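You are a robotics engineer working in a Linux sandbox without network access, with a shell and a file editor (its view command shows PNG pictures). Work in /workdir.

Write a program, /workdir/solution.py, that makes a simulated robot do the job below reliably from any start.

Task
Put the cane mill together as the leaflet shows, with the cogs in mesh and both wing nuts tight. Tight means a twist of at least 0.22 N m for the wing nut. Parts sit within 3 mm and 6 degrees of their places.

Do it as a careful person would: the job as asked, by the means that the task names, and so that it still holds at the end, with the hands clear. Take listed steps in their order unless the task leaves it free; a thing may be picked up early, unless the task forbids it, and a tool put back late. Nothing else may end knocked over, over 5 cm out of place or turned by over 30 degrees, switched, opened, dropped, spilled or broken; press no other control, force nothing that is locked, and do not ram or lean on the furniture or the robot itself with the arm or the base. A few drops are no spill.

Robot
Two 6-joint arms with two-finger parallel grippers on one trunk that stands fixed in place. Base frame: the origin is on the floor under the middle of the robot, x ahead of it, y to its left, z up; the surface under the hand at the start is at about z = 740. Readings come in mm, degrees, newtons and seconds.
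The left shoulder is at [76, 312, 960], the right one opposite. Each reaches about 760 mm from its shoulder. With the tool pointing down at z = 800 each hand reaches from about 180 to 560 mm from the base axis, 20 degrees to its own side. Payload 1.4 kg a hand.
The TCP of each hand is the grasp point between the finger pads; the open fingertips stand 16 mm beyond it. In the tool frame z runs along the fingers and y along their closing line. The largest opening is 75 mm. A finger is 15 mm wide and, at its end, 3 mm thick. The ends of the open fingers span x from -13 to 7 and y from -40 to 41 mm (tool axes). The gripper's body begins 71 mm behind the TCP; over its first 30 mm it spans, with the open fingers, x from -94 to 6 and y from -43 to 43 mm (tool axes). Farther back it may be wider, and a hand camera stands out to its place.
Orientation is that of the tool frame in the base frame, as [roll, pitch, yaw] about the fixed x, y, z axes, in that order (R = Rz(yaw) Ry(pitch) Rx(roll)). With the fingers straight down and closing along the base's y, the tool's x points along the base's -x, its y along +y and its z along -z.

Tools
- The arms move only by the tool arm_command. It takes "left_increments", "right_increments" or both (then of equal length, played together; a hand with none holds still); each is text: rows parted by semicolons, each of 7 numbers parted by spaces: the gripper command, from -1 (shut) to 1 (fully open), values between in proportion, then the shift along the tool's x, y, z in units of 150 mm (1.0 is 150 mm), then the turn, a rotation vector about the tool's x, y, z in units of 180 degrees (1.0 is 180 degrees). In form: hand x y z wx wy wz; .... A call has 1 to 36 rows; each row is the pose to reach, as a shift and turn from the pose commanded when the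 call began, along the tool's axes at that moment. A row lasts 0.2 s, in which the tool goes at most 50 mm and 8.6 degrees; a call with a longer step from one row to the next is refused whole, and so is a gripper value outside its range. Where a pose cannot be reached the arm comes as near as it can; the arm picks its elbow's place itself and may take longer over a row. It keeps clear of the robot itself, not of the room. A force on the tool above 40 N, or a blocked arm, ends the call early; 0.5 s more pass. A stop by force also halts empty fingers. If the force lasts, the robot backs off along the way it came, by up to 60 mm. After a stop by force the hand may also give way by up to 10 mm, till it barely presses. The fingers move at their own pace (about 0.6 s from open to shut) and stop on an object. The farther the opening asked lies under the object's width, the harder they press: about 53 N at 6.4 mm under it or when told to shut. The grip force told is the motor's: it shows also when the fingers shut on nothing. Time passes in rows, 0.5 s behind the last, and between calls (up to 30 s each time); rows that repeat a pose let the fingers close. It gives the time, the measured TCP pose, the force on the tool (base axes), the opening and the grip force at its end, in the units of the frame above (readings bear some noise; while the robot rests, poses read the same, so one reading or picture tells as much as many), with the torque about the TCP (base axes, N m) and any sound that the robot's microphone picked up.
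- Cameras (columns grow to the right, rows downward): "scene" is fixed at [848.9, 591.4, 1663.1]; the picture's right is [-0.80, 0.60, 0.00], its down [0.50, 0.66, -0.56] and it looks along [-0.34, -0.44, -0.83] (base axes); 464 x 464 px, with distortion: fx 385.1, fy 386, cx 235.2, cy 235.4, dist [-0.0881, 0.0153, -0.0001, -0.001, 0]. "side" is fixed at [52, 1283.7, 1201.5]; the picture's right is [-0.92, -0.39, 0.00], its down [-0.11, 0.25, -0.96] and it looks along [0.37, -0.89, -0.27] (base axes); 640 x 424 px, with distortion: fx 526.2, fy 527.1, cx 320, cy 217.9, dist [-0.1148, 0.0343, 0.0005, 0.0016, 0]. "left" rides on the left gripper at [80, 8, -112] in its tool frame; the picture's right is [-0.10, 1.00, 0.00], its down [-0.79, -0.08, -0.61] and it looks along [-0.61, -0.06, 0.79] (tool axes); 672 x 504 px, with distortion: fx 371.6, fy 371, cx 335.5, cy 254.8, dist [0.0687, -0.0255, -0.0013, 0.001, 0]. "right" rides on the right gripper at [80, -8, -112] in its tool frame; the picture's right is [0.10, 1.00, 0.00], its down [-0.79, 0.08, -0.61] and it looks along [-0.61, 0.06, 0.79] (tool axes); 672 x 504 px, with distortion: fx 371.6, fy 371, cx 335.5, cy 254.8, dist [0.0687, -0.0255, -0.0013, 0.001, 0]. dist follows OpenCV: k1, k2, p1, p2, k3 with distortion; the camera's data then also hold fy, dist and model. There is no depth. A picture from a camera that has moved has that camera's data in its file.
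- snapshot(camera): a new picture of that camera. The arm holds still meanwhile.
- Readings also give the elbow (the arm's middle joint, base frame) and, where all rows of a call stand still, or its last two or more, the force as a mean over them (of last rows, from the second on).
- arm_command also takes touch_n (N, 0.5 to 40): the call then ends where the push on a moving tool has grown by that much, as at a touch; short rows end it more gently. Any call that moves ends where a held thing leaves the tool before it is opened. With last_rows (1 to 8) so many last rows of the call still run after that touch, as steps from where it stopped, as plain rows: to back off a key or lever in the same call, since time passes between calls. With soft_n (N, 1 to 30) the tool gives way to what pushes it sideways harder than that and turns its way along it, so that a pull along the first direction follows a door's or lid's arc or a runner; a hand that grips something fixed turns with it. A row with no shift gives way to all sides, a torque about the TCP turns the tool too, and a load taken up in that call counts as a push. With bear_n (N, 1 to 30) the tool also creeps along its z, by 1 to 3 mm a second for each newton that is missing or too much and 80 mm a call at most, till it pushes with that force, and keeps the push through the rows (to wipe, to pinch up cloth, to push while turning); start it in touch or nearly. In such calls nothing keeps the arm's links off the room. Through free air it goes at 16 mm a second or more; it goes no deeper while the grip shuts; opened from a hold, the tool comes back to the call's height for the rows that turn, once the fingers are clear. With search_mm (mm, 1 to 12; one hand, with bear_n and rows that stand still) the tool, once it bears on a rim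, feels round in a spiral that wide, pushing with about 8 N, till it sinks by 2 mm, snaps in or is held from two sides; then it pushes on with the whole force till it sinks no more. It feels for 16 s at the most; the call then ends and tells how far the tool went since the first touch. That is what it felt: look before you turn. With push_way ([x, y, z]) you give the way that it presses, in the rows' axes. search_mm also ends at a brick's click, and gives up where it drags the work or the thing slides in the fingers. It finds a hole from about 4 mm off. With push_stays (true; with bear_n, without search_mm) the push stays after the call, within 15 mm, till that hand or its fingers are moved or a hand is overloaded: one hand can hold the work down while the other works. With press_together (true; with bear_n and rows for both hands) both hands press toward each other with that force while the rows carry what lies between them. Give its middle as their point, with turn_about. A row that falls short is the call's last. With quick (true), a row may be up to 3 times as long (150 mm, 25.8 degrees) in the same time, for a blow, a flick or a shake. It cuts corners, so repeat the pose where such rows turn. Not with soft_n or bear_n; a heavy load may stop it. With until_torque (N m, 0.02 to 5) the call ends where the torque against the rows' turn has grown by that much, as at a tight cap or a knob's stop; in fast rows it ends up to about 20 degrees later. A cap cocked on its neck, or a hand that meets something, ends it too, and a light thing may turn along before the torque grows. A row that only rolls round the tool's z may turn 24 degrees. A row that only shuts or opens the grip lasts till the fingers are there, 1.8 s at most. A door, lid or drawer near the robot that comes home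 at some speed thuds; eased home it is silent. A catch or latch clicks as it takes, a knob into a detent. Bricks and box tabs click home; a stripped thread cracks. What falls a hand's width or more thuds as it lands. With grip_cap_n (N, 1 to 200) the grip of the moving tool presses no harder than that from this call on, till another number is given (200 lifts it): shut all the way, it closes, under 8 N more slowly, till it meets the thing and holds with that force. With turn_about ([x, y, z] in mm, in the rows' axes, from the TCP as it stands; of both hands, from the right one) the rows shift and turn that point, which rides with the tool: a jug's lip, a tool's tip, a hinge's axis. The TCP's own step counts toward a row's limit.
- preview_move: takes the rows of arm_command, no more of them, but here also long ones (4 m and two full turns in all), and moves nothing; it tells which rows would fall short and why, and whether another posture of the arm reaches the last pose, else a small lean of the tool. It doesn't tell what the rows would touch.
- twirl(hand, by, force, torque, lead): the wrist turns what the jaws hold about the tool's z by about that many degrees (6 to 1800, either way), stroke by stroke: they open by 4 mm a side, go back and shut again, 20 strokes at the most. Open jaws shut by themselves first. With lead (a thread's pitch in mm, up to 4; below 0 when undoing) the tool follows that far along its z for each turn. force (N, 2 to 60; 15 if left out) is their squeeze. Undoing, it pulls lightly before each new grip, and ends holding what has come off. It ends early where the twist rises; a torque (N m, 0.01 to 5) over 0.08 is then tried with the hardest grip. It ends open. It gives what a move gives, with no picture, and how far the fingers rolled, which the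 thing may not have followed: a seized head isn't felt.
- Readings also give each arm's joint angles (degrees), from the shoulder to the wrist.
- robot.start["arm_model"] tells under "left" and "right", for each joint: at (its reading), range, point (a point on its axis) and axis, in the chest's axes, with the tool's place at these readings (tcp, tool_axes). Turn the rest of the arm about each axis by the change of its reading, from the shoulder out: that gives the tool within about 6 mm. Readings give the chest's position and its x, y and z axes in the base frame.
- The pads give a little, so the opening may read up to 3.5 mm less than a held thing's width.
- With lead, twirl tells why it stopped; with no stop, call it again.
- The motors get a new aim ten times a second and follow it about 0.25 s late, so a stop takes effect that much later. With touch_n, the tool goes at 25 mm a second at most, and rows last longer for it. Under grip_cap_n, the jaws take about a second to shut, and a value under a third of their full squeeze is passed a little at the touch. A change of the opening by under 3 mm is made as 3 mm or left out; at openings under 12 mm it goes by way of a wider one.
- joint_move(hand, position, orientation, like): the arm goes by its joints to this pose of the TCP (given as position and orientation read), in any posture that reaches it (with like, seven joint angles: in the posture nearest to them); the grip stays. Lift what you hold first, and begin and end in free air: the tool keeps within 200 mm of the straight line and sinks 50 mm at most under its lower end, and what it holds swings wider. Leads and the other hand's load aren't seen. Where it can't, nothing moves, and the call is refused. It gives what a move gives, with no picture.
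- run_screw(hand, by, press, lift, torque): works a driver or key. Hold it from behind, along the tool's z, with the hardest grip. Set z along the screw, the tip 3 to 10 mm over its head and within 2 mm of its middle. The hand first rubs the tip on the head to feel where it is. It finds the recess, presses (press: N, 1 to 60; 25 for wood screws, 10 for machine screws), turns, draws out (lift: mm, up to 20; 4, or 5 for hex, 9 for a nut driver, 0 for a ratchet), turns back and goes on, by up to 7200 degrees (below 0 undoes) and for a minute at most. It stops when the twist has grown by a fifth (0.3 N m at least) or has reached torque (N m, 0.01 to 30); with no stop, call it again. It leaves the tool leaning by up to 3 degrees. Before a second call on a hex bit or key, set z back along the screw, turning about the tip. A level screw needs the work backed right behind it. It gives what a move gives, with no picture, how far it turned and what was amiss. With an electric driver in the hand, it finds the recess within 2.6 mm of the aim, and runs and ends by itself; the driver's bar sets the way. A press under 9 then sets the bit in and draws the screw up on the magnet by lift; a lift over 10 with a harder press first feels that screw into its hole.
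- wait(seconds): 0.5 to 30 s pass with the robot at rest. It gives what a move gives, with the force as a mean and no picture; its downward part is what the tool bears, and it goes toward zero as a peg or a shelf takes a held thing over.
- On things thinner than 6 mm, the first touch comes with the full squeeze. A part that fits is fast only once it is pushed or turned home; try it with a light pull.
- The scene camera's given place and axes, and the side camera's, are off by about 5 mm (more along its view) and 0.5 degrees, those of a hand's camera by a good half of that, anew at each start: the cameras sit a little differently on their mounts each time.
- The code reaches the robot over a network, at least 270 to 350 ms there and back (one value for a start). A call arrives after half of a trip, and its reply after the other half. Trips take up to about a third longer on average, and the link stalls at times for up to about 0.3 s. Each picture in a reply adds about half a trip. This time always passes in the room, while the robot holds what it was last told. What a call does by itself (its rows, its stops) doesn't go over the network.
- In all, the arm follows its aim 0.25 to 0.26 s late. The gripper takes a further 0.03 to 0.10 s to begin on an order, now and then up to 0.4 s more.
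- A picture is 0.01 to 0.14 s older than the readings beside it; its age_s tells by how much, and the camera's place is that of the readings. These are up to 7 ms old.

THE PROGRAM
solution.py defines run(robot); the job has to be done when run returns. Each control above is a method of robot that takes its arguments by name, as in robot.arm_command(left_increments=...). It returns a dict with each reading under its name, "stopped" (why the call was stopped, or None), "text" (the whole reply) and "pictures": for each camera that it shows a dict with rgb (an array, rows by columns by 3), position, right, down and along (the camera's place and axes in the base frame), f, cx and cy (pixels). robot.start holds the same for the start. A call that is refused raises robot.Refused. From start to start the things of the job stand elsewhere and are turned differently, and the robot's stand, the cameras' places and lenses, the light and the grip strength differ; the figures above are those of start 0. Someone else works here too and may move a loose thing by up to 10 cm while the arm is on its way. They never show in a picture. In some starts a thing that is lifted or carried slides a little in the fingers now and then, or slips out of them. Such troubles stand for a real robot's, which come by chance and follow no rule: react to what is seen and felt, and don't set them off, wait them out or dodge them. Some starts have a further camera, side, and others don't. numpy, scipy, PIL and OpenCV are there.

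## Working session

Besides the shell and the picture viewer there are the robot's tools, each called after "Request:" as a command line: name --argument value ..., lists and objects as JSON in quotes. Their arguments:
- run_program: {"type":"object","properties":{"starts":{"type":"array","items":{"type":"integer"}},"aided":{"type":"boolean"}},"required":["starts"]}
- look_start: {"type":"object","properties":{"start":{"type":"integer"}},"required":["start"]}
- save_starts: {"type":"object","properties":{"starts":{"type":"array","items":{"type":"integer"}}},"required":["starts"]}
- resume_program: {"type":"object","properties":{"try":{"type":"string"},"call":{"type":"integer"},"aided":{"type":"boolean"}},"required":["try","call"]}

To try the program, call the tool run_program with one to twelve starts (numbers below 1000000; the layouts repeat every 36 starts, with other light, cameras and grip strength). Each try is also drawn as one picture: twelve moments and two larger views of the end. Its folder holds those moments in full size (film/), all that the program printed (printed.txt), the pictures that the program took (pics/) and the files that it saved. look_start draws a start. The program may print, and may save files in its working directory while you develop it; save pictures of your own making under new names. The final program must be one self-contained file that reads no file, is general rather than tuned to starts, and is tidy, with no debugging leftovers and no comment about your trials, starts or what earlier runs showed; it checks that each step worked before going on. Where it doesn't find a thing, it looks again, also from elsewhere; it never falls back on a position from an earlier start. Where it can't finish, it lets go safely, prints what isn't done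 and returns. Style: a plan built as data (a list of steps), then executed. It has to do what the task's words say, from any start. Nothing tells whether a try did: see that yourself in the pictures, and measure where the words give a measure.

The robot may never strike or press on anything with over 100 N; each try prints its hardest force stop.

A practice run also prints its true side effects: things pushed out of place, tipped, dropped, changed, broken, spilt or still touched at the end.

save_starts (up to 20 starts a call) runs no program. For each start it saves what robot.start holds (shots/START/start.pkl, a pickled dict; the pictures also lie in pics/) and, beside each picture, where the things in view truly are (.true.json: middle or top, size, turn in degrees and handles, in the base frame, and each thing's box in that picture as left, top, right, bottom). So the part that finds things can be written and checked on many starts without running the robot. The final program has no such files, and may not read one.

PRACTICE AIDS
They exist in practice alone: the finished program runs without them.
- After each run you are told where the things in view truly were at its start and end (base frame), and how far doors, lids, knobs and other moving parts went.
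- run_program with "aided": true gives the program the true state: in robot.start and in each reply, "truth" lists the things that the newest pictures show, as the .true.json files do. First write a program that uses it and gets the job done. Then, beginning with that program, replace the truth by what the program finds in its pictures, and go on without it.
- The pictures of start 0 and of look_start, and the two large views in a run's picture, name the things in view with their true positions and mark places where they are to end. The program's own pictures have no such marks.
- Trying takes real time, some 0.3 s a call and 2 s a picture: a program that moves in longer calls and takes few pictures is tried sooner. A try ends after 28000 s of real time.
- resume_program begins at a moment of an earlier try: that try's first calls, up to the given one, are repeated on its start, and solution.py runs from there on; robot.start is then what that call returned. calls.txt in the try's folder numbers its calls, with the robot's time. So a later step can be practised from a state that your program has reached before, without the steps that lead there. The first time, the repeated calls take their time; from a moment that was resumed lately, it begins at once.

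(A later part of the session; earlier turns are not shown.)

View /workdir/dev/m1.png

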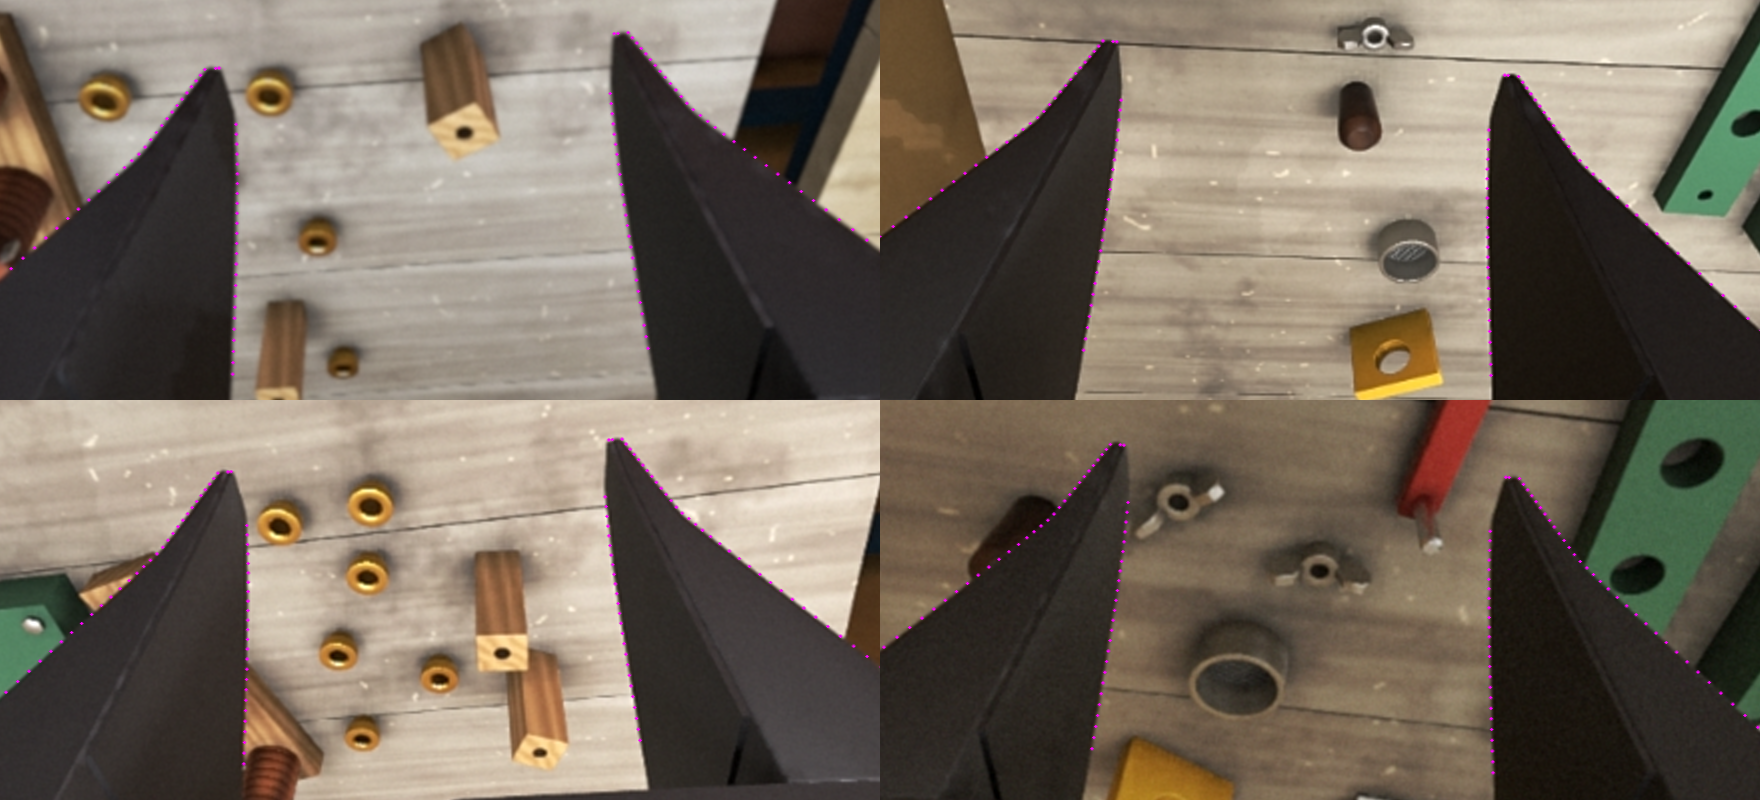

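```bash
cd /workdir; ls; wc -l src/*.py dev/*.py; cat src/a_head.py src/b_solids.py
```

```text
dev
pics
runs
shots
solution.py
src
start0
   99 src/a_head.py
  159 src/b_solids.py
   83 src/c_models.py
  169 src/d_vision.py
   91 src/e_fit.py
  203 src/f_arm.py
   91 src/g_cell.py
   99 src/h_survey.py
   14 dev/an1.py
   17 dev/fake.py
   41 dev/fitarm.py
   20 dev/fitbed.py
   29 dev/fitfinger.py
   13 dev/fitfinger0.py
   33 dev/fitparts.py
   19 dev/fitparts2.py
   20 dev/fitparts3.py
   24 dev/frame5.py
   32 dev/harness.py
   42 dev/kin0.py
   61 dev/lib.py
   12 dev/mont.py
   69 dev/sba.py
    6 dev/t1.py
    9 dev/t2.py
   17 dev/t3.py
   32 dev/xp.py
 1504 total
"""Assembles the cane mill with two arms, guided by the hand cameras.

Every part has a small solid model. Fitting the models' edges to pictures gives the places of
the parts and, against the fixed bed, the errors of the arms. Lengths are mm, angles degrees.
"""
import functools
import itertools

import cv2
import numpy as np
from scipy.linalg import block_diag
from scipy.optimize import least_squares
from scipy.spatial import ConvexHull
from scipy.spatial.transform import Rotation

cv2.setNumThreads(1)

# ---------------------------------------------------------------------------------- geometry

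UP = np.array([0.0, 0.0, 1.0])


def vec(*values):
    return np.array(values, float)


def norm(v):
    return float(np.linalg.norm(v))


def wrap(angle, period=360.0):
    return (angle + period / 2) % period - period / 2


def rot_x(angle):
    c, s = np.cos(np.radians(angle)), np.sin(np.radians(angle))
    return np.array([[1.0, 0, 0], [0, c, -s], [0, s, c]])


def rot_y(angle):
    c, s = np.cos(np.radians(angle)), np.sin(np.radians(angle))
    return np.array([[c, 0, s], [0, 1.0, 0], [-s, 0, c]])


def rot_z(angle):
    c, s = np.cos(np.radians(angle)), np.sin(np.radians(angle))
    return np.array([[c, -s, 0], [s, c, 0], [0, 0, 1.0]])


def turn(rotation_vector):
    return cv2.Rodrigues(np.radians(np.asarray(rotation_vector, float)))[0]


def turn_of(matrix):
    return Rotation.from_matrix(matrix).as_rotvec(degrees=True)


class Pose:
    """A place p and axes R; pose @ other chains two poses, pose(points) carries points."""

    def __init__(self, p=(0, 0, 0), R=np.eye(3)):
        self.p, self.R = np.array(p, float), np.array(R, float)

    def __matmul__(self, other):
        return Pose(self.p + self.R @ other.p, self.R @ other.R)

    def __call__(self, points):
        return np.asarray(points, float) @ self.R.T + self.p

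    def inv(self):
        return Pose(-self.R.T @ self.p, self.R.T)

    def shifted(self, shift):
        return Pose(self.p + shift, self.R)

    def nudged(self, step):
        """Shifted by step[:3] and turned about its own place by step[3:], in the outer axes."""
        return Pose(self.p + step[:3], turn(step[3:]) @ self.R)

    def minus(self, other):
        """The step that nudges other into this pose."""
        return np.r_[self.p - other.p, turn_of(self.R @ other.R.T)]

    def turned_about(self, point, matrix):
        return Pose(point + matrix @ (self.p - point), matrix @ self.R)

    @property
    def yaw(self):
        return float(np.degrees(np.arctan2(self.R[1, 0], self.R[0, 0])))

    @property
    def tilt(self):
        return float(np.degrees(np.arccos(np.clip(self.R[2, 2], -1, 1))))


def upright(x, y, z, yaw=0.0):
    return Pose((x, y, z), rot_z(yaw))


# ------------------------------------------------------------------------------ solid models

def spread(count):
    return (np.arange(count) + 0.5) / count


class Block:
    """A convex solid with flat faces. Edges that lie lower than floor are not looked for."""

    def __init__(self, corners, weight=1.0, floor=-np.inf, step=3.0):
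        self.corners = np.array(corners, float)
        planes = ConvexHull(self.corners).equations
        self.planes = planes[np.unique(np.round(planes, 4) + 0.0, axis=0, return_index=True)[1]]
        on = np.abs(self.corners @ self.planes[:, :3].T + self.planes[:, 3]) < 1e-3
        points, tangents, faces = [np.zeros((0, 3))], [np.zeros((0, 3))], [np.zeros((0, 2), int)]
        for i, j in itertools.combinations(range(len(self.corners)), 2):
            shared = np.flatnonzero(on[i] & on[j])
            a, b = self.corners[i], self.corners[j]
            if weight and len(shared) >= 2 and max(a[2], b[2]) > floor:
                count = max(1, int(norm(b - a) / step + 0.37))
                points.append(a + np.outer(spread(count), b - a))
                tangents.append(np.tile((b - a) / norm(b - a), (count, 1)))
                faces.append(np.tile(shared[:2], (count, 1)))
        self.points, self.tangents = np.vstack(points), np.vstack(tangents)
        self.faces, self.weight = np.vstack(faces), weight

    def edges(self, eye):
        facing = self.planes[:, :3] @ eye + self.planes[:, 3] > 0
        fronts = facing[self.faces].sum(1)
        return self.points, self.tangents, self.weight * np.choose(fronts, [0.0, 1.0, 0.6])


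class Rim:
    """A level circle that shows as an edge and hides nothing, such as the mouth of a hole."""
    planes = corners = None

    def __init__(self, radius, z, at=(0, 0), weight=1.0, step=2.0, faces_up=True):
        angles = 2 * np.pi * spread(int(np.clip(2 * np.pi * radius / step + 0.37, 10, 60)))
        self.outward = np.c_[np.cos(angles), np.sin(angles), 0 * angles]
        self.points = self.outward * radius + (*at, z)
        self.tangents = np.cross(UP, self.outward)
        self.weight, self.sense = weight, 1 if faces_up else -1

    def edges(self, eye):
        seen = self.sense * (eye[2] - self.points[0, 2]) > 0
        return self.points, self.tangents, np.full(len(self.points), self.weight * seen)


class Wire:
    """A bent line that shows as an edge from everywhere and hides nothing."""
    planes = corners = None

    def __init__(self, bends, weight=1.0, step=2.0):
        points, tangents = [], []
        for a, b in zip(np.array(bends[:-1], float), np.array(bends[1:], float)):
            count = max(2, int(norm(b - a) / step + 0.37))
            points.append(a + np.outer(spread(count), b - a))
            tangents.append(np.tile((b - a) / norm(b - a), (count, 1)))
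        self.points, self.tangents, self.weight = np.vstack(points), np.vstack(tangents), weight

    def edges(self, eye):
        return self.points, self.tangents, np.full(len(self.points), self.weight)


class Round:
    """An upright cylinder or cone; weights are those of its lower rim, outline and upper rim."""

    def __init__(self, radius, low, high, at=(0, 0), top_radius=None, weights=(0, 1, 1), step=2.5):
        self.radii = vec(radius, top_radius or radius)
        self.low, self.high, self.at, self.weights = low, high, vec(*at, 0), weights
        self.rims = [Rim(r, z, at, step=step) for r, z in zip(self.radii, (low, high))]
        self.slope = (self.radii[0] - self.radii[1]) / (high - low)
        self.levels = spread(max(1, int((high - low) / step + 0.37)))
        angles = 2 * np.pi * spread(12)
        ring = np.c_[np.cos(angles), np.sin(angles), 0 * angles]
        self.corners = np.vstack([self.at + ring * r + z * UP for r, z in zip(self.radii, (low, high))])
        normals = (ring + self.slope * UP) / np.hypot(1, self.slope)
        offsets = -np.einsum("ij,ij->i", normals, self.at + ring * radius * 0.966 + low * UP)
        self.planes = np.vstack([np.c_[normals, offsets], [0, 0, 1, -high], [0, 0, -1, low]])

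    def edges(self, eye):
        found = []
        for rim, weight, sense in zip(self.rims, self.weights[::2], (-1, 1)):
            sight = eye - rim.points
            wall = np.einsum("ij,ij->i", rim.outward + self.slope * UP, sight) > 0
            fronts = wall.astype(int) + (sense * sight[:, 2] > 0)
            found.append((rim.points, rim.tangents, weight * np.choose(fronts, [0.0, 1.0, 0.6])))
        sight = eye - self.at - self.low * UP
        cosine = (self.radii[0] - self.slope * sight[2]) / max(norm(sight[:2]), 1e-6)
        for sense in (-1, 1):
            angle = np.arctan2(sight[1], sight[0]) + sense * np.arccos(np.clip(cosine, -1, 1))
            out = vec(np.cos(angle), np.sin(angle), 0)
            a = self.at + out * self.radii[0] + self.low * UP
            b = self.at + out * self.radii[1] + self.high * UP
            count = len(self.levels)
            found.append((a + np.outer(self.levels, b - a), np.tile((b - a) / norm(b - a), (count, 1)),
                          np.full(count, self.weights[1] * (abs(cosine) < 1))))
        return [np.concatenate(column) for column in zip(*found)]


def box(xs, ys, zs, **options):
    return Block(list(itertools.product(xs, ys, zs)), **options)


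class Model:
    """The shapes that make up one thing, in its own frame."""

    def __init__(self, *shapes):
        self.shapes = shapes
        self.solids = [shape for shape in shapes if shape.planes is not None]
        self.corners = np.vstack([solid.corners for solid in self.solids])
        most = max(len(solid.planes) for solid in self.solids)
        self.planes = np.array([np.resize(solid.planes, (most, 4)) for solid in self.solids])
        self.middle = (self.corners.min(0) + self.corners.max(0)) / 2
        self.radius = np.linalg.norm(self.corners - self.middle, axis=1).max()

    def edges(self, eye):
        """Points, tangents and weights of the edges that face an eye."""
        return [np.concatenate(column) for column in zip(*(s.edges(eye) for s in self.shapes))]

    def hides(self, eye, points, grown=-0.25):
        """Which points lie in or behind this thing, seen from the eye."""
        rays = points - eye
        share = np.clip(rays @ (self.middle - eye) / np.einsum("ij,ij->i", rays, rays), 0, 1)
        hidden = np.linalg.norm(eye + rays * share[:, None] - self.middle, axis=1) < self.radius + 3
        if hidden.any():
            outside = (self.planes[..., :3] @ eye + self.planes[..., 3] - grown)[..., None]
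            rate = self.planes[..., :3] @ rays[hidden].T
            cross = -outside / np.where(np.abs(rate) < 1e-9, 1e-9, rate)
            enter = np.where(rate <= -1e-9, cross, 0).max(1)
            leave = np.where(rate > -1e-9, cross, 1).min(1)
            hidden[hidden] = (np.maximum(enter, 0) < np.minimum(leave, 1)).any(0)
        return hidden

    def gaps(self, points):
        """How far each point lies outside this thing (a little less near its corners)."""
        return (self.planes[..., :3] @ points.T + self.planes[..., 3:]).max(1).min(0)



    def paint(self):
        """Some points of the first solid's surface, whose colour stands for the thing's."""
        points = Model(self.solids[0]).skin(self.radius / 7)
        return points[::len(points) // 150 + 1]

    def skin(self, step):
        """Points that cover the surface at about this spacing."""
        low, high = self.corners.min(0), self.corners.max(0)
        axes = [np.linspace(a, b, int((b - a) / step) + 2) for a, b in zip(low, high)]
        grid = np.stack(np.meshgrid(*axes), -1).reshape(-1, 3)
        heights = self.planes[..., :3] @ grid.T + self.planes[..., 3:]
        solid = heights.max(1).argmin(0)
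        heights = heights[solid, :, np.arange(len(grid))]
        gaps, normals = heights.max(1), self.planes[solid, heights.argmax(1), :3]
        points = (grid - normals * gaps[:, None])[np.abs(gaps) < 0.55 * step]
        return np.vstack([points[self.gaps(points) < 0.3], self.corners])
```

```bash
cd /workdir; cat src/c_models.py src/d_vision.py
```

```text
# ---------------------------------------------------------------------------------- the mill
# Each part's frame stands under its axis. The bed's lies on its top, in the middle hole, with
# x along the row of holes to the right and y away from the spout.

TABLE = 740.0
BED_HEIGHT = 34.0
HOLES, RODS, PEGS, RECESS = (-52, 0, 52), (-112, 112), ((3, -44), (49, -44)), (-46, -54)


def roller(*top):
    tooth = [(r, side * half, z) for r, half in ((21, 2.8), (28.8, 1.6)) for side in (-1, 1) for z in (72, 81)]
    tooth += [(r, 0, z) for r in (21, 28.8) for z in (69, 84)]
    teeth = [Block(tooth @ rot_z(30 * k).T, weight=0.15) for k in range(12)]
    return Model(Round(6, 1, 16, weights=(0.5, 1, 0)), Round(22, 16, 86, weights=(1, 1, 1)), *teeth, *top)


def wing_nut():
    outline = [(7, 2), (7, 10), (15, 20), (21, 20), (24, 15), (19, 6)]
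    wings = [Block([(side * x, y, z) for x, z in outline for y in (-2.5, 2.5)], step=1.5) for side in (-1, 1)]
    return Model(Round(9, 0, 12, top_radius=8, weights=(0.5, 1, 1), step=1.5), Rim(4.5, 12, step=1.5), *wings)


MODELS = {
    "bed": Model(box((-145, 145), (-82, 46), (-BED_HEIGHT, 0), floor=-1, step=5),
                 Rim(22.6, 0, RECESS, step=3), *[Rim(10.6, 0, (x, 0)) for x in HOLES],
                 *[Round(4, 0, 113.5, (x, 0), weights=(0, 0.5, 1), step=4) for x in RODS],
                 *[Round(2.5, 0, 10, at, weights=(0, 0, 0)) for at in PEGS]),
    "rack": Model(box((-118, 118), (-26, 26), (0, 22), floor=1, step=5)),
    "bush": Model(Round(10, 0, 12, weights=(0.5, 1, 0), step=2), Round(14, 12, 19, weights=(1, 1, 1), step=2),
                  Rim(7, 19, weight=0.4)),
    "side roller": roller(Round(6, 86, 113, weights=(0, 1, 0.5))),
    "drive roller": roller(Round(6, 86, 130, weights=(0, 1, 0)),
                           box((-4.3, 4.3), (-4.3, 4.3), (130, 146), floor=131, step=2)),
    "post": Model(box((-15, 15), (-15, 15), (0, 82)), Rim(4.8, 82)),
    "beam": Model(box((-130, 130), (-22, 22), (0, 18), step=4),
                  *[Rim(10.6, 18, (x, 0)) for x in HOLES], *[Rim(4.7, 18, (x, 0)) for x in RODS]),
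    "guide": Model(box((-33, 33), (-7, 7), (0, 62))),
    "strainer": Model(Round(22, 0, 24, weights=(0.4, 1, 1)), Rim(19.2, 24)),
    "crank": Model(box((-13, 13), (-13, 13), (0, 23), step=2), box((13, 128), (-8, 8), (0, 12)),
                   Round(4, 12, 43, (118, 0))),
    "grip": Model(Round(11.5, 0, 38, top_radius=13, weights=(0.5, 1, 0)),
                  Round(13, 38, 46, top_radius=9, weights=(1, 1, 1))),
    "wing nut": wing_nut(),
}

# ---------------------------------------------------------------------------------- the hands
# A finger's sections are (z, least x, greatest x, thickness) in the tool's frame.

FINGER = ((15.5, -6, 6, 2.6), (6.7, -13, 6.6, 4.2), (-11.5, -29, 6.7, 7.4), (-31, -46, 7, 15),
          (-52, -78, 7, 24), (-71, -94, 7, 24))
FINGER_LINES = (((7.2, 2.7, 13.6), (7.3, 7.3, -12.7), (7.5, 9.6, -19.7), (7.6, 14.6, -31.7), (7.6, 23.4, -52.7)),
                ((-5.3, 0.25, 13.1), (-12.1, 0.1, 5.4), (-23.9, 0.55, -8.1), (-38.9, 1.55, -25.1)),
                ((6.4, 0.3, 14.1), (6.4, 1.7, 14.1)))
PALM = box((-94, 7), (-43, 43), (-101, -71), weight=0)


@functools.lru_cache(None)
def hand_model(opening):
    return Model(PALM, *[Block([(x, side * (opening / 2 + y), z) for z, *xs, thickness in sections
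                                for x in xs for y in (0, thickness)], weight=0)
                         for side in (-1, 1) for sections in (FINGER[:3], FINGER[2:])])


def finger_outline(opening):
    return Model(PALM, *[Wire([(x, side * (opening / 2 + y), z) for x, y, z in line], step=1.5)
                         for side in (-1, 1) for line in FINGER_LINES])


def beads(a, b, radius):
    """Balls (x, y, z, radius) that fill a rod from a to b."""
    count = int(norm(np.subtract(b, a)) / (0.7 * radius)) + 2
    return np.c_[np.linspace(a, b, count), np.full(count, radius)]


@functools.lru_cache(None)
def hand_balls(opening, side):
    fingers = Model(*hand_model(opening).solids[1:])
    fine, coarse = fingers.skin(4.5), hand_model(opening).skin(7.5)
    points = np.vstack([fine[fine[:, 2] > -20], coarse[coarse[:, 2] <= -20]])
    return np.vstack([np.c_[points, np.zeros(len(points))], beads((-44, 0, -125), (-44, 0, -170), 35),
                      beads((-10, 0, -125), (70, 8 * side, -122), 12), [(85, 8 * side, -118, 21)]])


# ---------------------------------------------------------------------------------- pictures

def sample(image, uv):
    """The image's values at the places uv (any shape that ends in 2)."""
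    flat = np.asarray(uv, np.float32).reshape(-1, 2)
    width = 1024
    grid = np.resize(flat, (len(flat) // width + 1, width, 2))
    values = cv2.remap(image, grid, None, cv2.INTER_LINEAR, borderMode=cv2.BORDER_REPLICATE)
    return values.reshape(-1, *image.shape[2:])[:len(flat)].reshape(uv.shape[:-1] + image.shape[2:])


class View:
    """A picture, its lens and the pose of its camera (x right, y down, z along)."""

    def __init__(self, picture):
        self.rgb = np.asarray(picture["rgb"])
        self.focal = vec(picture["f"], picture.get("fy", picture["f"]))
        self.centre = vec(picture["cx"], picture["cy"])
        self.dist = np.array(picture.get("dist", np.zeros(5)), float)
        u, _, v = np.linalg.svd(np.array([picture["right"], picture["down"], picture["along"]], float).T)
        self.pose = Pose(picture["position"], u @ v)
        self.size = vec(*self.rgb.shape[1::-1])
        self.light = cv2.GaussianBlur(self.rgb.astype(np.float32) ** 2 / 255, (0, 0), 0.6)
        self.screens, self.maps = [], {}

    def project(self, points):
        """Pixels and depths of points."""
        local = (points - self.pose.p) @ self.pose.R
        depth = local[..., 2]
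        x, y = np.moveaxis(np.clip(local[..., :2] / np.maximum(depth, 1)[..., None], -1.3, 1.3), -1, 0)
        k1, k2, p1, p2, k3 = self.dist
        r2 = x * x + y * y
        gain = 1 + r2 * (k1 + r2 * (k2 + r2 * k3))
        uv = np.stack([x * gain + 2 * p1 * x * y + p2 * (r2 + 2 * x * x),
                       y * gain + p1 * (r2 + 2 * y * y) + 2 * p2 * x * y], -1)
        return uv * self.focal + self.centre, depth

    def rays(self, uv):
        """Unit directions through pixels."""
        lens = np.array([[self.focal[0], 0, self.centre[0]], [0, self.focal[1], self.centre[1]], [0, 0, 1]])
        flat = cv2.undistortPoints(np.asarray(uv, float).reshape(-1, 1, 2), lens, self.dist)[:, 0]
        rays = np.c_[flat, np.ones(len(flat))] @ self.pose.R.T
        return rays / np.linalg.norm(rays, axis=1, keepdims=True)

    def on_level(self, uv, z):
        rays = self.rays(uv)
        return self.pose.p + rays * ((z - self.pose.p[2]) / np.minimum(rays[:, 2], -1e-3))[:, None]

    def frames(self, points, margin=4):
        uv, depth = self.project(points)
        return (depth > 20) & (uv > margin).all(-1) & (uv < self.size - 1 - margin).all(-1)

    def shows(self, points, things=()):
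        """Which points are in the picture and hidden neither by the things nor by a hand."""
        seen = self.frames(points)
        covers = [(thing.model, thing.pose, -0.25) for thing in things]
        for model, pose, grown in covers + [(m, self.pose @ p, g) for m, p, g in self.screens]:
            if seen.any():
                back = pose.inv()
                seen[seen] = ~model.hides(back(self.pose.p), back(points[seen]), grown)
        return seen

    def across(self, points, tangents):
        """Pixels of edge points, the edges' normals in the picture and the foreshortening."""
        uv, depth = self.project(points)
        along = self.project(points + 0.1 * tangents)[0] - uv
        length = np.maximum(np.linalg.norm(along, axis=-1, keepdims=True), 1e-9)
        return uv, along[..., ::-1] / length * (1, -1), length[..., 0] * depth * 10 / self.focal[0]

    def edge_profiles(self, uv, normals, reach):
        """The strength of an edge at each half pixel within reach of the places uv."""
        offsets = np.arange(-reach - 1, reach + 1.01, 0.5)
        sideways = normals[:, ::-1] * (1, -1)
        grid = (uv[:, None, None] + offsets[:, None, None] * normals[:, None, None]
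                + vec(-2, -1, 0, 1, 2)[:, None] * sideways[:, None, None])
        lines = sample(self.light, grid).mean(2)
        slope = (lines[:, 4:] - lines[:, :-4]) * 0.25 + (lines[:, 3:-1] - lines[:, 1:-3]) * 0.5
        colour = slope - slope.mean(2, keepdims=True)
        tone = np.sqrt(255 * lines.mean((1, 2)) + 64)[:, None]
        gain = 765 / (tone * np.sqrt(tone + 6))
        return offsets[2:-2], gain * np.sqrt((slope ** 2).mean(2) + 4 * (colour ** 2).mean(2))

    def edge_maps(self, blur):
        """For six directions of the normal, how surely an edge runs within blur pixels."""
        if blur not in self.maps:
            tone = np.sqrt(255 * cv2.blur(self.light.mean(2), (5, 5)) + 64)
            slopes = np.array([cv2.Sobel(self.light, -1, *order, ksize=3, scale=1 / 8) for order in ((1, 0), (0, 1))])
            slopes = 2 * slopes - slopes.mean(3, keepdims=True)
            slopes *= (765 / (tone * np.sqrt(tone + 6)))[..., None]
            xx, xy, yy = ((slopes[i] * slopes[j]).mean(2) for i, j in ((0, 0), (0, 1), (1, 1)))
            layers = []
            for angle in np.arange(6) * np.pi / 6:
                c, s = np.cos(angle), np.sin(angle)
                across = c * c * xx + 2 * c * s * xy + s * s * yy
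                layer = (across / (xx + yy + 1e-6)) ** 2 * saturate(np.sqrt(np.abs(across)))
                wide = cv2.dilate(layer.astype(np.float32), np.ones((2 * (blur // 2) + 1,) * 2, np.uint8))
                layers.append(cv2.GaussianBlur(wide, (0, 0), 0.5 * blur))
            self.maps[blur] = np.array(layers)
        return self.maps[blur]

    def tints(self):
        """Each pixel's redness, blueness and brightness, as logarithms against the bare table."""
        if "tints" not in self.maps:
            red, green, blue = np.moveaxis(0.5 * np.log(self.light + 0.25), 2, 0)
            tints = np.dstack([red - green, blue - green, green])
            spots = np.array(list(itertools.product(range(280, 840, 12), range(-560, 560, 12), [TABLE])), float)
            table = sample(tints, self.project(spots[self.shows(spots)])[0])
            table = table[(np.abs(table[:, :2] - (0.08, -0.12)) < (0.16, 0.25)).all(1)]
            self.maps["tints"] = tints - np.median(table, axis=0) if len(table) > 20 else tints
        return self.maps["tints"]

    def likeness(self, kind):
        """From 0 to 1, how much each pixel has the colour of this kind of thing."""
        if kind not in self.maps:
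            self.maps[kind] = np.clip((-self.tints()[..., 0] - 0.15) / 0.15, 0, 1)
        return self.maps[kind]


class Thing:
    """A part or fixture: its kind, its model and where it is believed to be."""

    def __init__(self, kind, pose, model=None):
        self.kind, self.pose, self.model = kind, pose, model or MODELS[kind]
        self.fitted = False


def visible_edges(view, thing, scene):
    """The thing's edge points that the view shows, with tangents and weights, in its own frame."""
    points, tangents, weights = thing.model.edges(thing.pose.inv()(view.pose.p))
    keep = weights > 0
    others = [other for other in scene if other is not thing]
    keep[keep] = view.shows(thing.pose(points[keep]), [thing] + others)
    return points[keep], tangents[keep], weights[keep]


def visible_faces(view, thing, scene):
    """Points of the thing's painted surface that the view shows, in its own frame."""
    points = thing.model.paint
    return points[view.shows(thing.pose(points), [thing] + [other for other in scene if other is not thing])]


def saturate(strength):
    return strength ** 2 / (strength ** 2 + 4.0 ** 2)


def match_edges(view, points, tangents, reach):
    """For model edge points, the likeliest picture edge: normals, offsets and confidences."""
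    uv, normals, length = view.across(points, tangents)
    offsets, strength = view.edge_profiles(uv, normals, np.ceil(reach * 2 + 1))
    before, here, after = strength[:, :-2], strength[:, 1:-1], strength[:, 2:]
    peak = (here >= before) & (here > after)
    places = offsets[1:-1] + 0.25 * np.clip((before - after) / np.minimum(before - 2 * here + after, -1e-6), -1, 1)
    merit = peak * saturate(here) * here ** 0.25 * np.exp(-0.5 * (places / reach) ** 2)
    best = np.arange(len(uv)), merit.argmax(1)
    return uv, normals, places[best], peak[best] * saturate(here[best]) * np.minimum(1, 1.5 * length)


def edge_slopes(view, points, normals):
    """How many pixels each edge point moves across its edge per mm along the base's axes."""
    uv = view.project(points)[0]
    return np.stack([np.einsum("ij,ij->i", view.project(points + 0.05 * axis)[0] - uv, normals)
                     for axis in np.eye(3)], 1) / 0.05


def step_slopes(slopes, points, pivot):
    """The same for a step (shift, turn) of a pose at the pivot."""
    return np.c_[slopes, np.cross(points - pivot, slopes) * np.pi / 180]
```

```bash
cd /workdir; cat src/e_fit.py src/f_arm.py
```

```text
# ----------------------------------------------------------------------------------- fitting

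def loose(*sigmas, axes=np.eye(3)):
    """The spread of a pose: how far it may shift along, and turn about, each of the axes."""
    return (np.kron(np.eye(2), axes) * sigmas)[:, np.flatnonzero(sigmas)]


def fit(views, things, scene, spreads, reaches):
    """Moves the views and things that have a spread until the things' edges meet the pictures'.

    Returns how much the pictures told about each of them, as an information matrix of its step.
    """
    starts = {owner: owner.pose for owner in spreads}
    columns = {owner: slice(6 * k, 6 * k + 6) for k, owner in enumerate(spreads)}
    basis = block_diag(*spreads.values())
    amounts, edges = np.zeros(basis.shape[1]), {}
    for count, reach in enumerate(reaches):
        told, pull = np.zeros((len(basis), len(basis))), np.zeros(len(basis))
        for view, thing in itertools.product(views, things):
            if count % 3 == 0:
                edges[view, thing] = visible_edges(view, thing, scene)
            points, tangents, weights = edges[view, thing]
            if len(points) < 4:
                continue
            points = thing.pose(points)
            _, normals, offsets, trust = match_edges(view, points, tangents @ thing.pose.R.T, reach)
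            slopes, rates = edge_slopes(view, points, normals), np.zeros((len(points), len(basis)))
            for owner, sense in ((thing, 1), (view, -1)):
                if owner in spreads:
                    rates[:, columns[owner]] = sense * step_slopes(slopes, points, owner.pose.p)
            weights = weights * trust / (1 + (offsets / (0.6 * reach)) ** 2) ** 2 / 0.8 ** 2
            told += rates.T @ (rates * weights[:, None])
            pull += rates.T @ (weights * offsets)
        amounts += np.linalg.solve(basis.T @ told @ basis + np.eye(len(amounts)), basis.T @ pull - amounts)
        for owner in spreads:
            owner.pose = starts[owner].nudged((basis @ amounts)[columns[owner]])
    return {owner: told[part, part] for owner, part in columns.items()}


def edge_support(views, thing, scene):
    """The share of the thing's visible edges that the pictures confirm, and how many there are."""
    met = total = 0.0
    for view in views:
        points, tangents, weights = visible_edges(view, thing, scene)
        if len(points):
            _, _, offsets, trust = match_edges(view, thing.pose(points), tangents @ thing.pose.R.T, 1.0)
            met += weights @ (trust * np.exp(-0.5 * (offsets / 0.8) ** 2))
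            total += weights.sum()
    return met / (total + 3), total


def stepped_pixels(view, thing, points, steps):
    """Where points of the thing come to lie in the picture after each of the small steps."""
    points = thing.pose(points)
    pixels = view.project(points)[0]
    return [np.clip(pixels[:, k] + 0.5 + steps @ step_slopes(
        edge_slopes(view, points, np.eye(2)[[k] * len(points)]), points, thing.pose.p).T,
        0, view.size[k] - 1).astype(int) for k in (1, 0)]


def step_scores(views, thing, scene, steps, blur):
    """For each step of the thing, how well the pictures show its edges and its colour."""
    edges, colours, edge_count, colour_count = np.zeros(len(steps)), np.zeros(len(steps)), 3.0, 3.0
    for view in views:
        points, tangents, weights = visible_edges(view, thing, scene)
        if len(points) < 4:
            continue
        some = slice(None, None, len(points) // 120 + 1)
        points, tangents, weights = points[some], tangents[some], weights[some] * some.step
        normals = view.across(thing.pose(points), tangents @ thing.pose.R.T)[1]
        layers = np.round(np.arctan2(normals[:, 1], normals[:, 0]) * 6 / np.pi).astype(int) % 6
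        edges += view.edge_maps(blur)[(layers, *stepped_pixels(view, thing, points, steps))] @ weights
        edge_count += weights.sum()
        points = visible_faces(view, thing, scene)
        if len(points):
            colours += view.likeness(thing.kind)[tuple(stepped_pixels(view, thing, points, steps))].sum(1)
            colour_count += len(points)
    return edges / edge_count + 0.5 * colours / colour_count


def search(views, thing, scene, spread, blurs):
    """Tries many poses within the spread, more narrowly each round; returns the best score."""
    dice = np.random.default_rng(0)
    count = 60 * spread.shape[1] ** 2
    for blur in blurs:
        steps = np.vstack([np.zeros(6), dice.uniform(-1, 1, (count, spread.shape[1])) @ spread.T])
        scores = step_scores(views, thing, scene, steps * (blur / blurs[0]) ** 1.3, blur)
        thing.pose = thing.pose.nudged(steps[scores.argmax()] * (blur / blurs[0]) ** 1.3)
    return scores.max()


# ------------------------------------------------------------------------------------ an arm
# A posture is the six angles that move, counted so that both arms share one chain of links.

LINKS = np.array([[(0, 0, 0), (0, 0, 1)], [(20, 0, 0), (0, 1, 0)], [(0, 0, 264), (0, 1, 0)],
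                  [(-60, 0, 245), (0, 1, 0)], [(0, 0, 73.9), (1, 0, 0)], [(0, 0, 0), (0, 0, 1)]])
FLANGE = vec(44, 0, 166.4)
LOWEST, HIGHEST = vec(-100, -80, 32, -83, -83, -113), vec(100, 112, 168, 83, 83, 113)
STIFFNESS = np.radians([80, 80, 80, 10, 10, 10])            # N m per degree
FRICTION = vec(0.2, 1.15, 0.9, 0.7, 0.68, 0.7)              # degrees that a joint trails its command
PLAY = vec(0.07, 0.05, 0.05, 0.08, 0.1, 0.1)                # degrees that no calibration explains
# An arm's errors: joint offsets, sag per N m, shift of the shoulder, shift and turn of the hand.
USUAL_ERRORS = vec(*[0] * 6, 0, 0.1, 0.1, 0.3, 0.3, 0, *[0] * 9)
ERROR_SIZES = vec(*[2.0] * 6, 0.01, 0.06, 0.06, 0.2, 0.2, 0.1, 2, 2, 2, 1.2, 1.2, 1.5, 0.2, 0.2, 0.2)


def chain(posture):
    """The joints' places and axes and the tool's pose, counted from the shoulder."""
    place, R, places, axes = np.zeros(3), np.eye(3), [], []
    for angle, (link, axis) in zip(posture, LINKS):
        place = place + R @ link
        places.append(place)
        axes.append(R @ axis)
        R = R @ turn(axis * angle)
    return np.array(places), np.array(axes), Pose(place + R @ FLANGE, R)


def unchain(pose):
    """The posture that puts the tool at this pose; the elbow stays straight if it is too far."""
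    wrist = pose.p - pose.R @ FLANGE
    swing = np.degrees(np.arctan2(wrist[1], wrist[0]))
    R = rot_z(-swing) @ pose.R
    lean, dip = np.degrees([np.arcsin(np.clip(-R[1, 2], -1, 1)), np.arctan2(R[0, 2], R[2, 2]) % (2 * np.pi)])
    roll = Pose(R=rot_x(-lean) @ rot_y(-dip) @ R).yaw
    out, _, up = vec(norm(wrist[:2]), 0, wrist[2]) - LINKS[1, 0] - rot_y(dip) @ LINKS[4, 0]
    upper, lower = norm(LINKS[2, 0]), norm(LINKS[3, 0])
    bend = np.arccos(np.clip((out ** 2 + up ** 2 - upper ** 2 - lower ** 2) / (2 * upper * lower), -1, 1))
    shoulder = np.degrees(np.arctan2(out, up) - np.arctan2(lower * np.sin(bend), upper + lower * np.cos(bend)))
    elbow = np.degrees(bend - np.arctan2(*LINKS[3, 0, ::2]))
    return vec(swing, shoulder, elbow, dip - shoulder - elbow, lean, roll)


def lever_rates(places, axes, point):
    """The point's shift per radian of each joint, which is also its torque per newton."""
    return np.cross(axes, point - places).T


def own_weight(posture):
    """The torques that the arm's weight puts on its joints."""
    places, axes, tool = chain(posture)
    torques = np.zeros(6)
    for point, weight, joints in ((places[2], 10, 2), (places[3], 8, 3), (tool((-40, 0, -115)), 12, 6)):
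        torques[:joints] -= weight * lever_rates(places, axes, point)[2, :joints] / 1000
    return torques


def aimed(heading, pitch):
    """The tool's axes with the fingers closing level and leaning by pitch toward the heading."""
    return rot_z(heading) @ rot_y(-pitch) @ np.diag([-1.0, 1, -1])


def eased(count):
    return 0.5 - 0.5 * np.cos(np.pi * np.arange(1, count + 1) / count)


class Arm:
    """One arm: where its hand truly is, and commands that make up for its soft, sticky joints."""

    def __init__(self, robot, name):
        self.robot, self.name, self.side = robot, name, 1 if name == "left" else -1
        self.shoulder = np.round(robot.start["chest position"]) + vec(60, 300 * self.side, 0)
        self.errors, self.fix = USUAL_ERRORS.copy(), Pose()
        self.bias, self.band, self.ways = np.zeros(6), FRICTION.copy(), np.zeros(6)
        self.opening, self.held, self.grasp = 75.0, None, None
        self.read(robot.start)
        self.sent = self.posture.copy()
        self.mount = chain(self.posture)[2].shifted(self.shoulder).inv() @ View(robot.start["pictures"][name]).pose

    def read(self, reply):
        R = Rotation.from_euler("xyz", reply[self.name + "_orientation"], degrees=True).as_matrix()
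        self.posture = unchain(Pose(reply[self.name + "_position"] - self.shoulder, R))
        self.width, self.reply = reply[self.name + "_width"], reply

    def tool_at(self, posture, errors=None):
        """The hand's true pose when the joints read this posture."""
        offsets, sag, shift, hand = np.split(self.errors if errors is None else errors, [6, 12, 15])
        tool = chain(posture + offsets + sag * own_weight(posture + offsets))[2]
        return tool.shifted(self.shoulder + shift) @ Pose().nudged(hand) @ self.fix

    def posture_for(self, pose):
        offsets, sag, shift, hand = np.split(self.errors, [6, 12, 15])
        angles = unchain((pose @ (Pose().nudged(hand) @ self.fix).inv()).shifted(-self.shoulder - shift))
        return angles - offsets - sag * own_weight(angles - sag * own_weight(angles))

    @property
    def tool(self):
        return self.tool_at(self.posture)

    def room(self, pose):
        """How many degrees the joint nearest to its limit has left at this pose."""
        posture = self.posture_for(pose)
        return min((posture - LOWEST).min(), (HIGHEST - posture).min())

    def torques(self, force, point):
        """The joint torques with which a point that rides with the hand gives this force."""
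        places, axes, _ = chain(self.posture)
        return force @ lever_rates(places + self.shoulder, axes, point) / 1000

    def send(self, commands, opening=None, **options):
        """Plays postures as rows, adding rows where a step is too long. Returns why it stopped."""
        self.opening = self.opening if opening is None else opening
        rows, last = [], self.sent
        for command in commands:
            step = chain(command)[2].minus(chain(last)[2])
            rows += list(np.linspace(last, command, 2 + int(max(norm(step[:3]) / 46, norm(step[3:]) / 8)))[1:])
            last = command
        for first in range(0, len(rows), 36):
            origin, lines = chain(self.sent)[2].inv(), []
            for row in rows[first:first + 36]:
                step = origin @ chain(row)[2]
                numbers = self.opening / 37.5 - 1, *step.p / 150, *turn_of(step.R) / 180
                lines.append(" ".join(f"{number:.6f}" for number in numbers))
            reply = self.robot.arm_command(**{self.name + "_increments": ";".join(lines)}, **options)
            self.read(reply)
            self.sent = rows[first:first + 36][-1]
            if "commanded pose is now" in reply["text"]:
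                self.sent, self.ways = self.posture.copy(), np.zeros(6)
            if reply["stopped"]:
                return reply["stopped"]
        return None

    def follow(self, postures, push=0.0, learn=True, rest=1, **options):
        """Goes through the postures, leading each joint by its friction; push adds joint torques."""
        commands, last, lead = [], self.posture, self.sent - self.posture
        moved = np.zeros(6)
        for count, posture in enumerate(postures, 1):
            going = np.abs(posture - last) > 0.03
            ways = np.where(going, np.sign(posture - last), self.ways)
            lead = np.where(going, self.bias + ways * self.band, lead)
            moved = np.where(ways == self.ways, moved, 0) + np.abs(posture - last) * going
            last, self.ways = np.where(going, posture, last), ways
            commands.append(last + lead + push / STIFFNESS * count / len(postures))
        stopped = self.send(commands + commands[-1:] * rest, **options)
        if learn and not stopped:
            surprise = (self.sent - self.posture - self.bias - self.ways * self.band) * (moved > 0)
            self.bias += 0.6 * surprise
            self.band = np.clip(self.band + 0.4 * surprise * self.ways, 0.5 * FRICTION, 1.6 * FRICTION)
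        return stopped

    def travel(self, corners, pace=1.0, **options):
        """Goes by the joints from corner to corner, slowing down at each."""
        postures, last = [], self.posture
        for corner in corners:
            poses = [chain(posture)[2] for posture in np.linspace(last, corner, 5)]
            steps = [b.minus(a) for a, b in zip(poses, poses[1:])]
            length = 4 * max(max(norm(step[:3]) / 42, norm(step[3:]) / 7.5) for step in steps)
            postures += [last + share * (corner - last) for share in eased(2 + int(1.5 * length / pace))]
            last = corner
        return self.follow(postures, **options)

    def line(self, start, goal, speed):
        """The postures of a straight move at about this many mm a second."""
        step = goal.minus(start)
        count = 1 + int(max(norm(step[:3]), 3 * norm(step[3:])) / (0.2 * speed) + 0.7)
        return [self.posture_for(start.nudged(share * step)) for share in eased(count)]

    def slide(self, goal, speed=60.0, **options):
        return self.follow(self.line(self.tool, goal, speed), **options)

    def settle(self, goal, within=0.4, tries=4):
        """Corrects the hand's pose until it is within so many mm (and about as many degrees)."""
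        for _ in range(tries):
            miss = goal.minus(self.tool)
            if norm(miss[:3]) < within and norm(miss[3:]) < within:
                break
            self.follow([self.posture_for(goal)], rest=2)

    def grip(self, opening, **options):
        return self.send([self.sent] * 3, opening=opening, **options)

    def snapshot(self):
        view = View(self.robot.snapshot(camera=self.name)["pictures"][self.name])
        view.pose = self.tool @ self.mount
        view.screens = [(hand_model(round(self.width)), self.mount.inv(), 1.5)]
        return view

    def find_mount(self, view):
        """Fits the camera's place on the hand to the outline of the fingers in its picture."""
        hand, pose, screens = Thing("hand", Pose(), finger_outline(self.width)), view.pose, view.screens
        view.pose, view.screens = self.mount, []
        fit([view], [hand], [], {view: loose(3, 3, 4, 0.1, 0.1, 0.1)}, (10, 8, 6, 4, 3, 2, 1.5, 1, 1))
        self.mount, view.pose, view.screens = view.pose, pose, screens

    def balls(self, posture, opening, load=None):
        """Balls that cover the hand, what it holds (points in the tool's frame) and the forearm."""
        places, _, tool = chain(posture + self.errors[:6] + self.errors[6:12] * own_weight(posture))
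        hand = hand_balls(2 * round(opening / 2), self.side)
        if load is not None:
            hand = np.vstack([hand, np.c_[load, np.zeros(len(load))]])
        links = np.r_[np.linspace(places[2], places[3], 10), np.linspace(places[3], places[4], 4)]
        centres = np.vstack([self.tool_at(posture)(hand[:, :3]), links + self.shoulder])
        return centres, np.r_[hand[:, 3], np.full(len(links), 48)]
```

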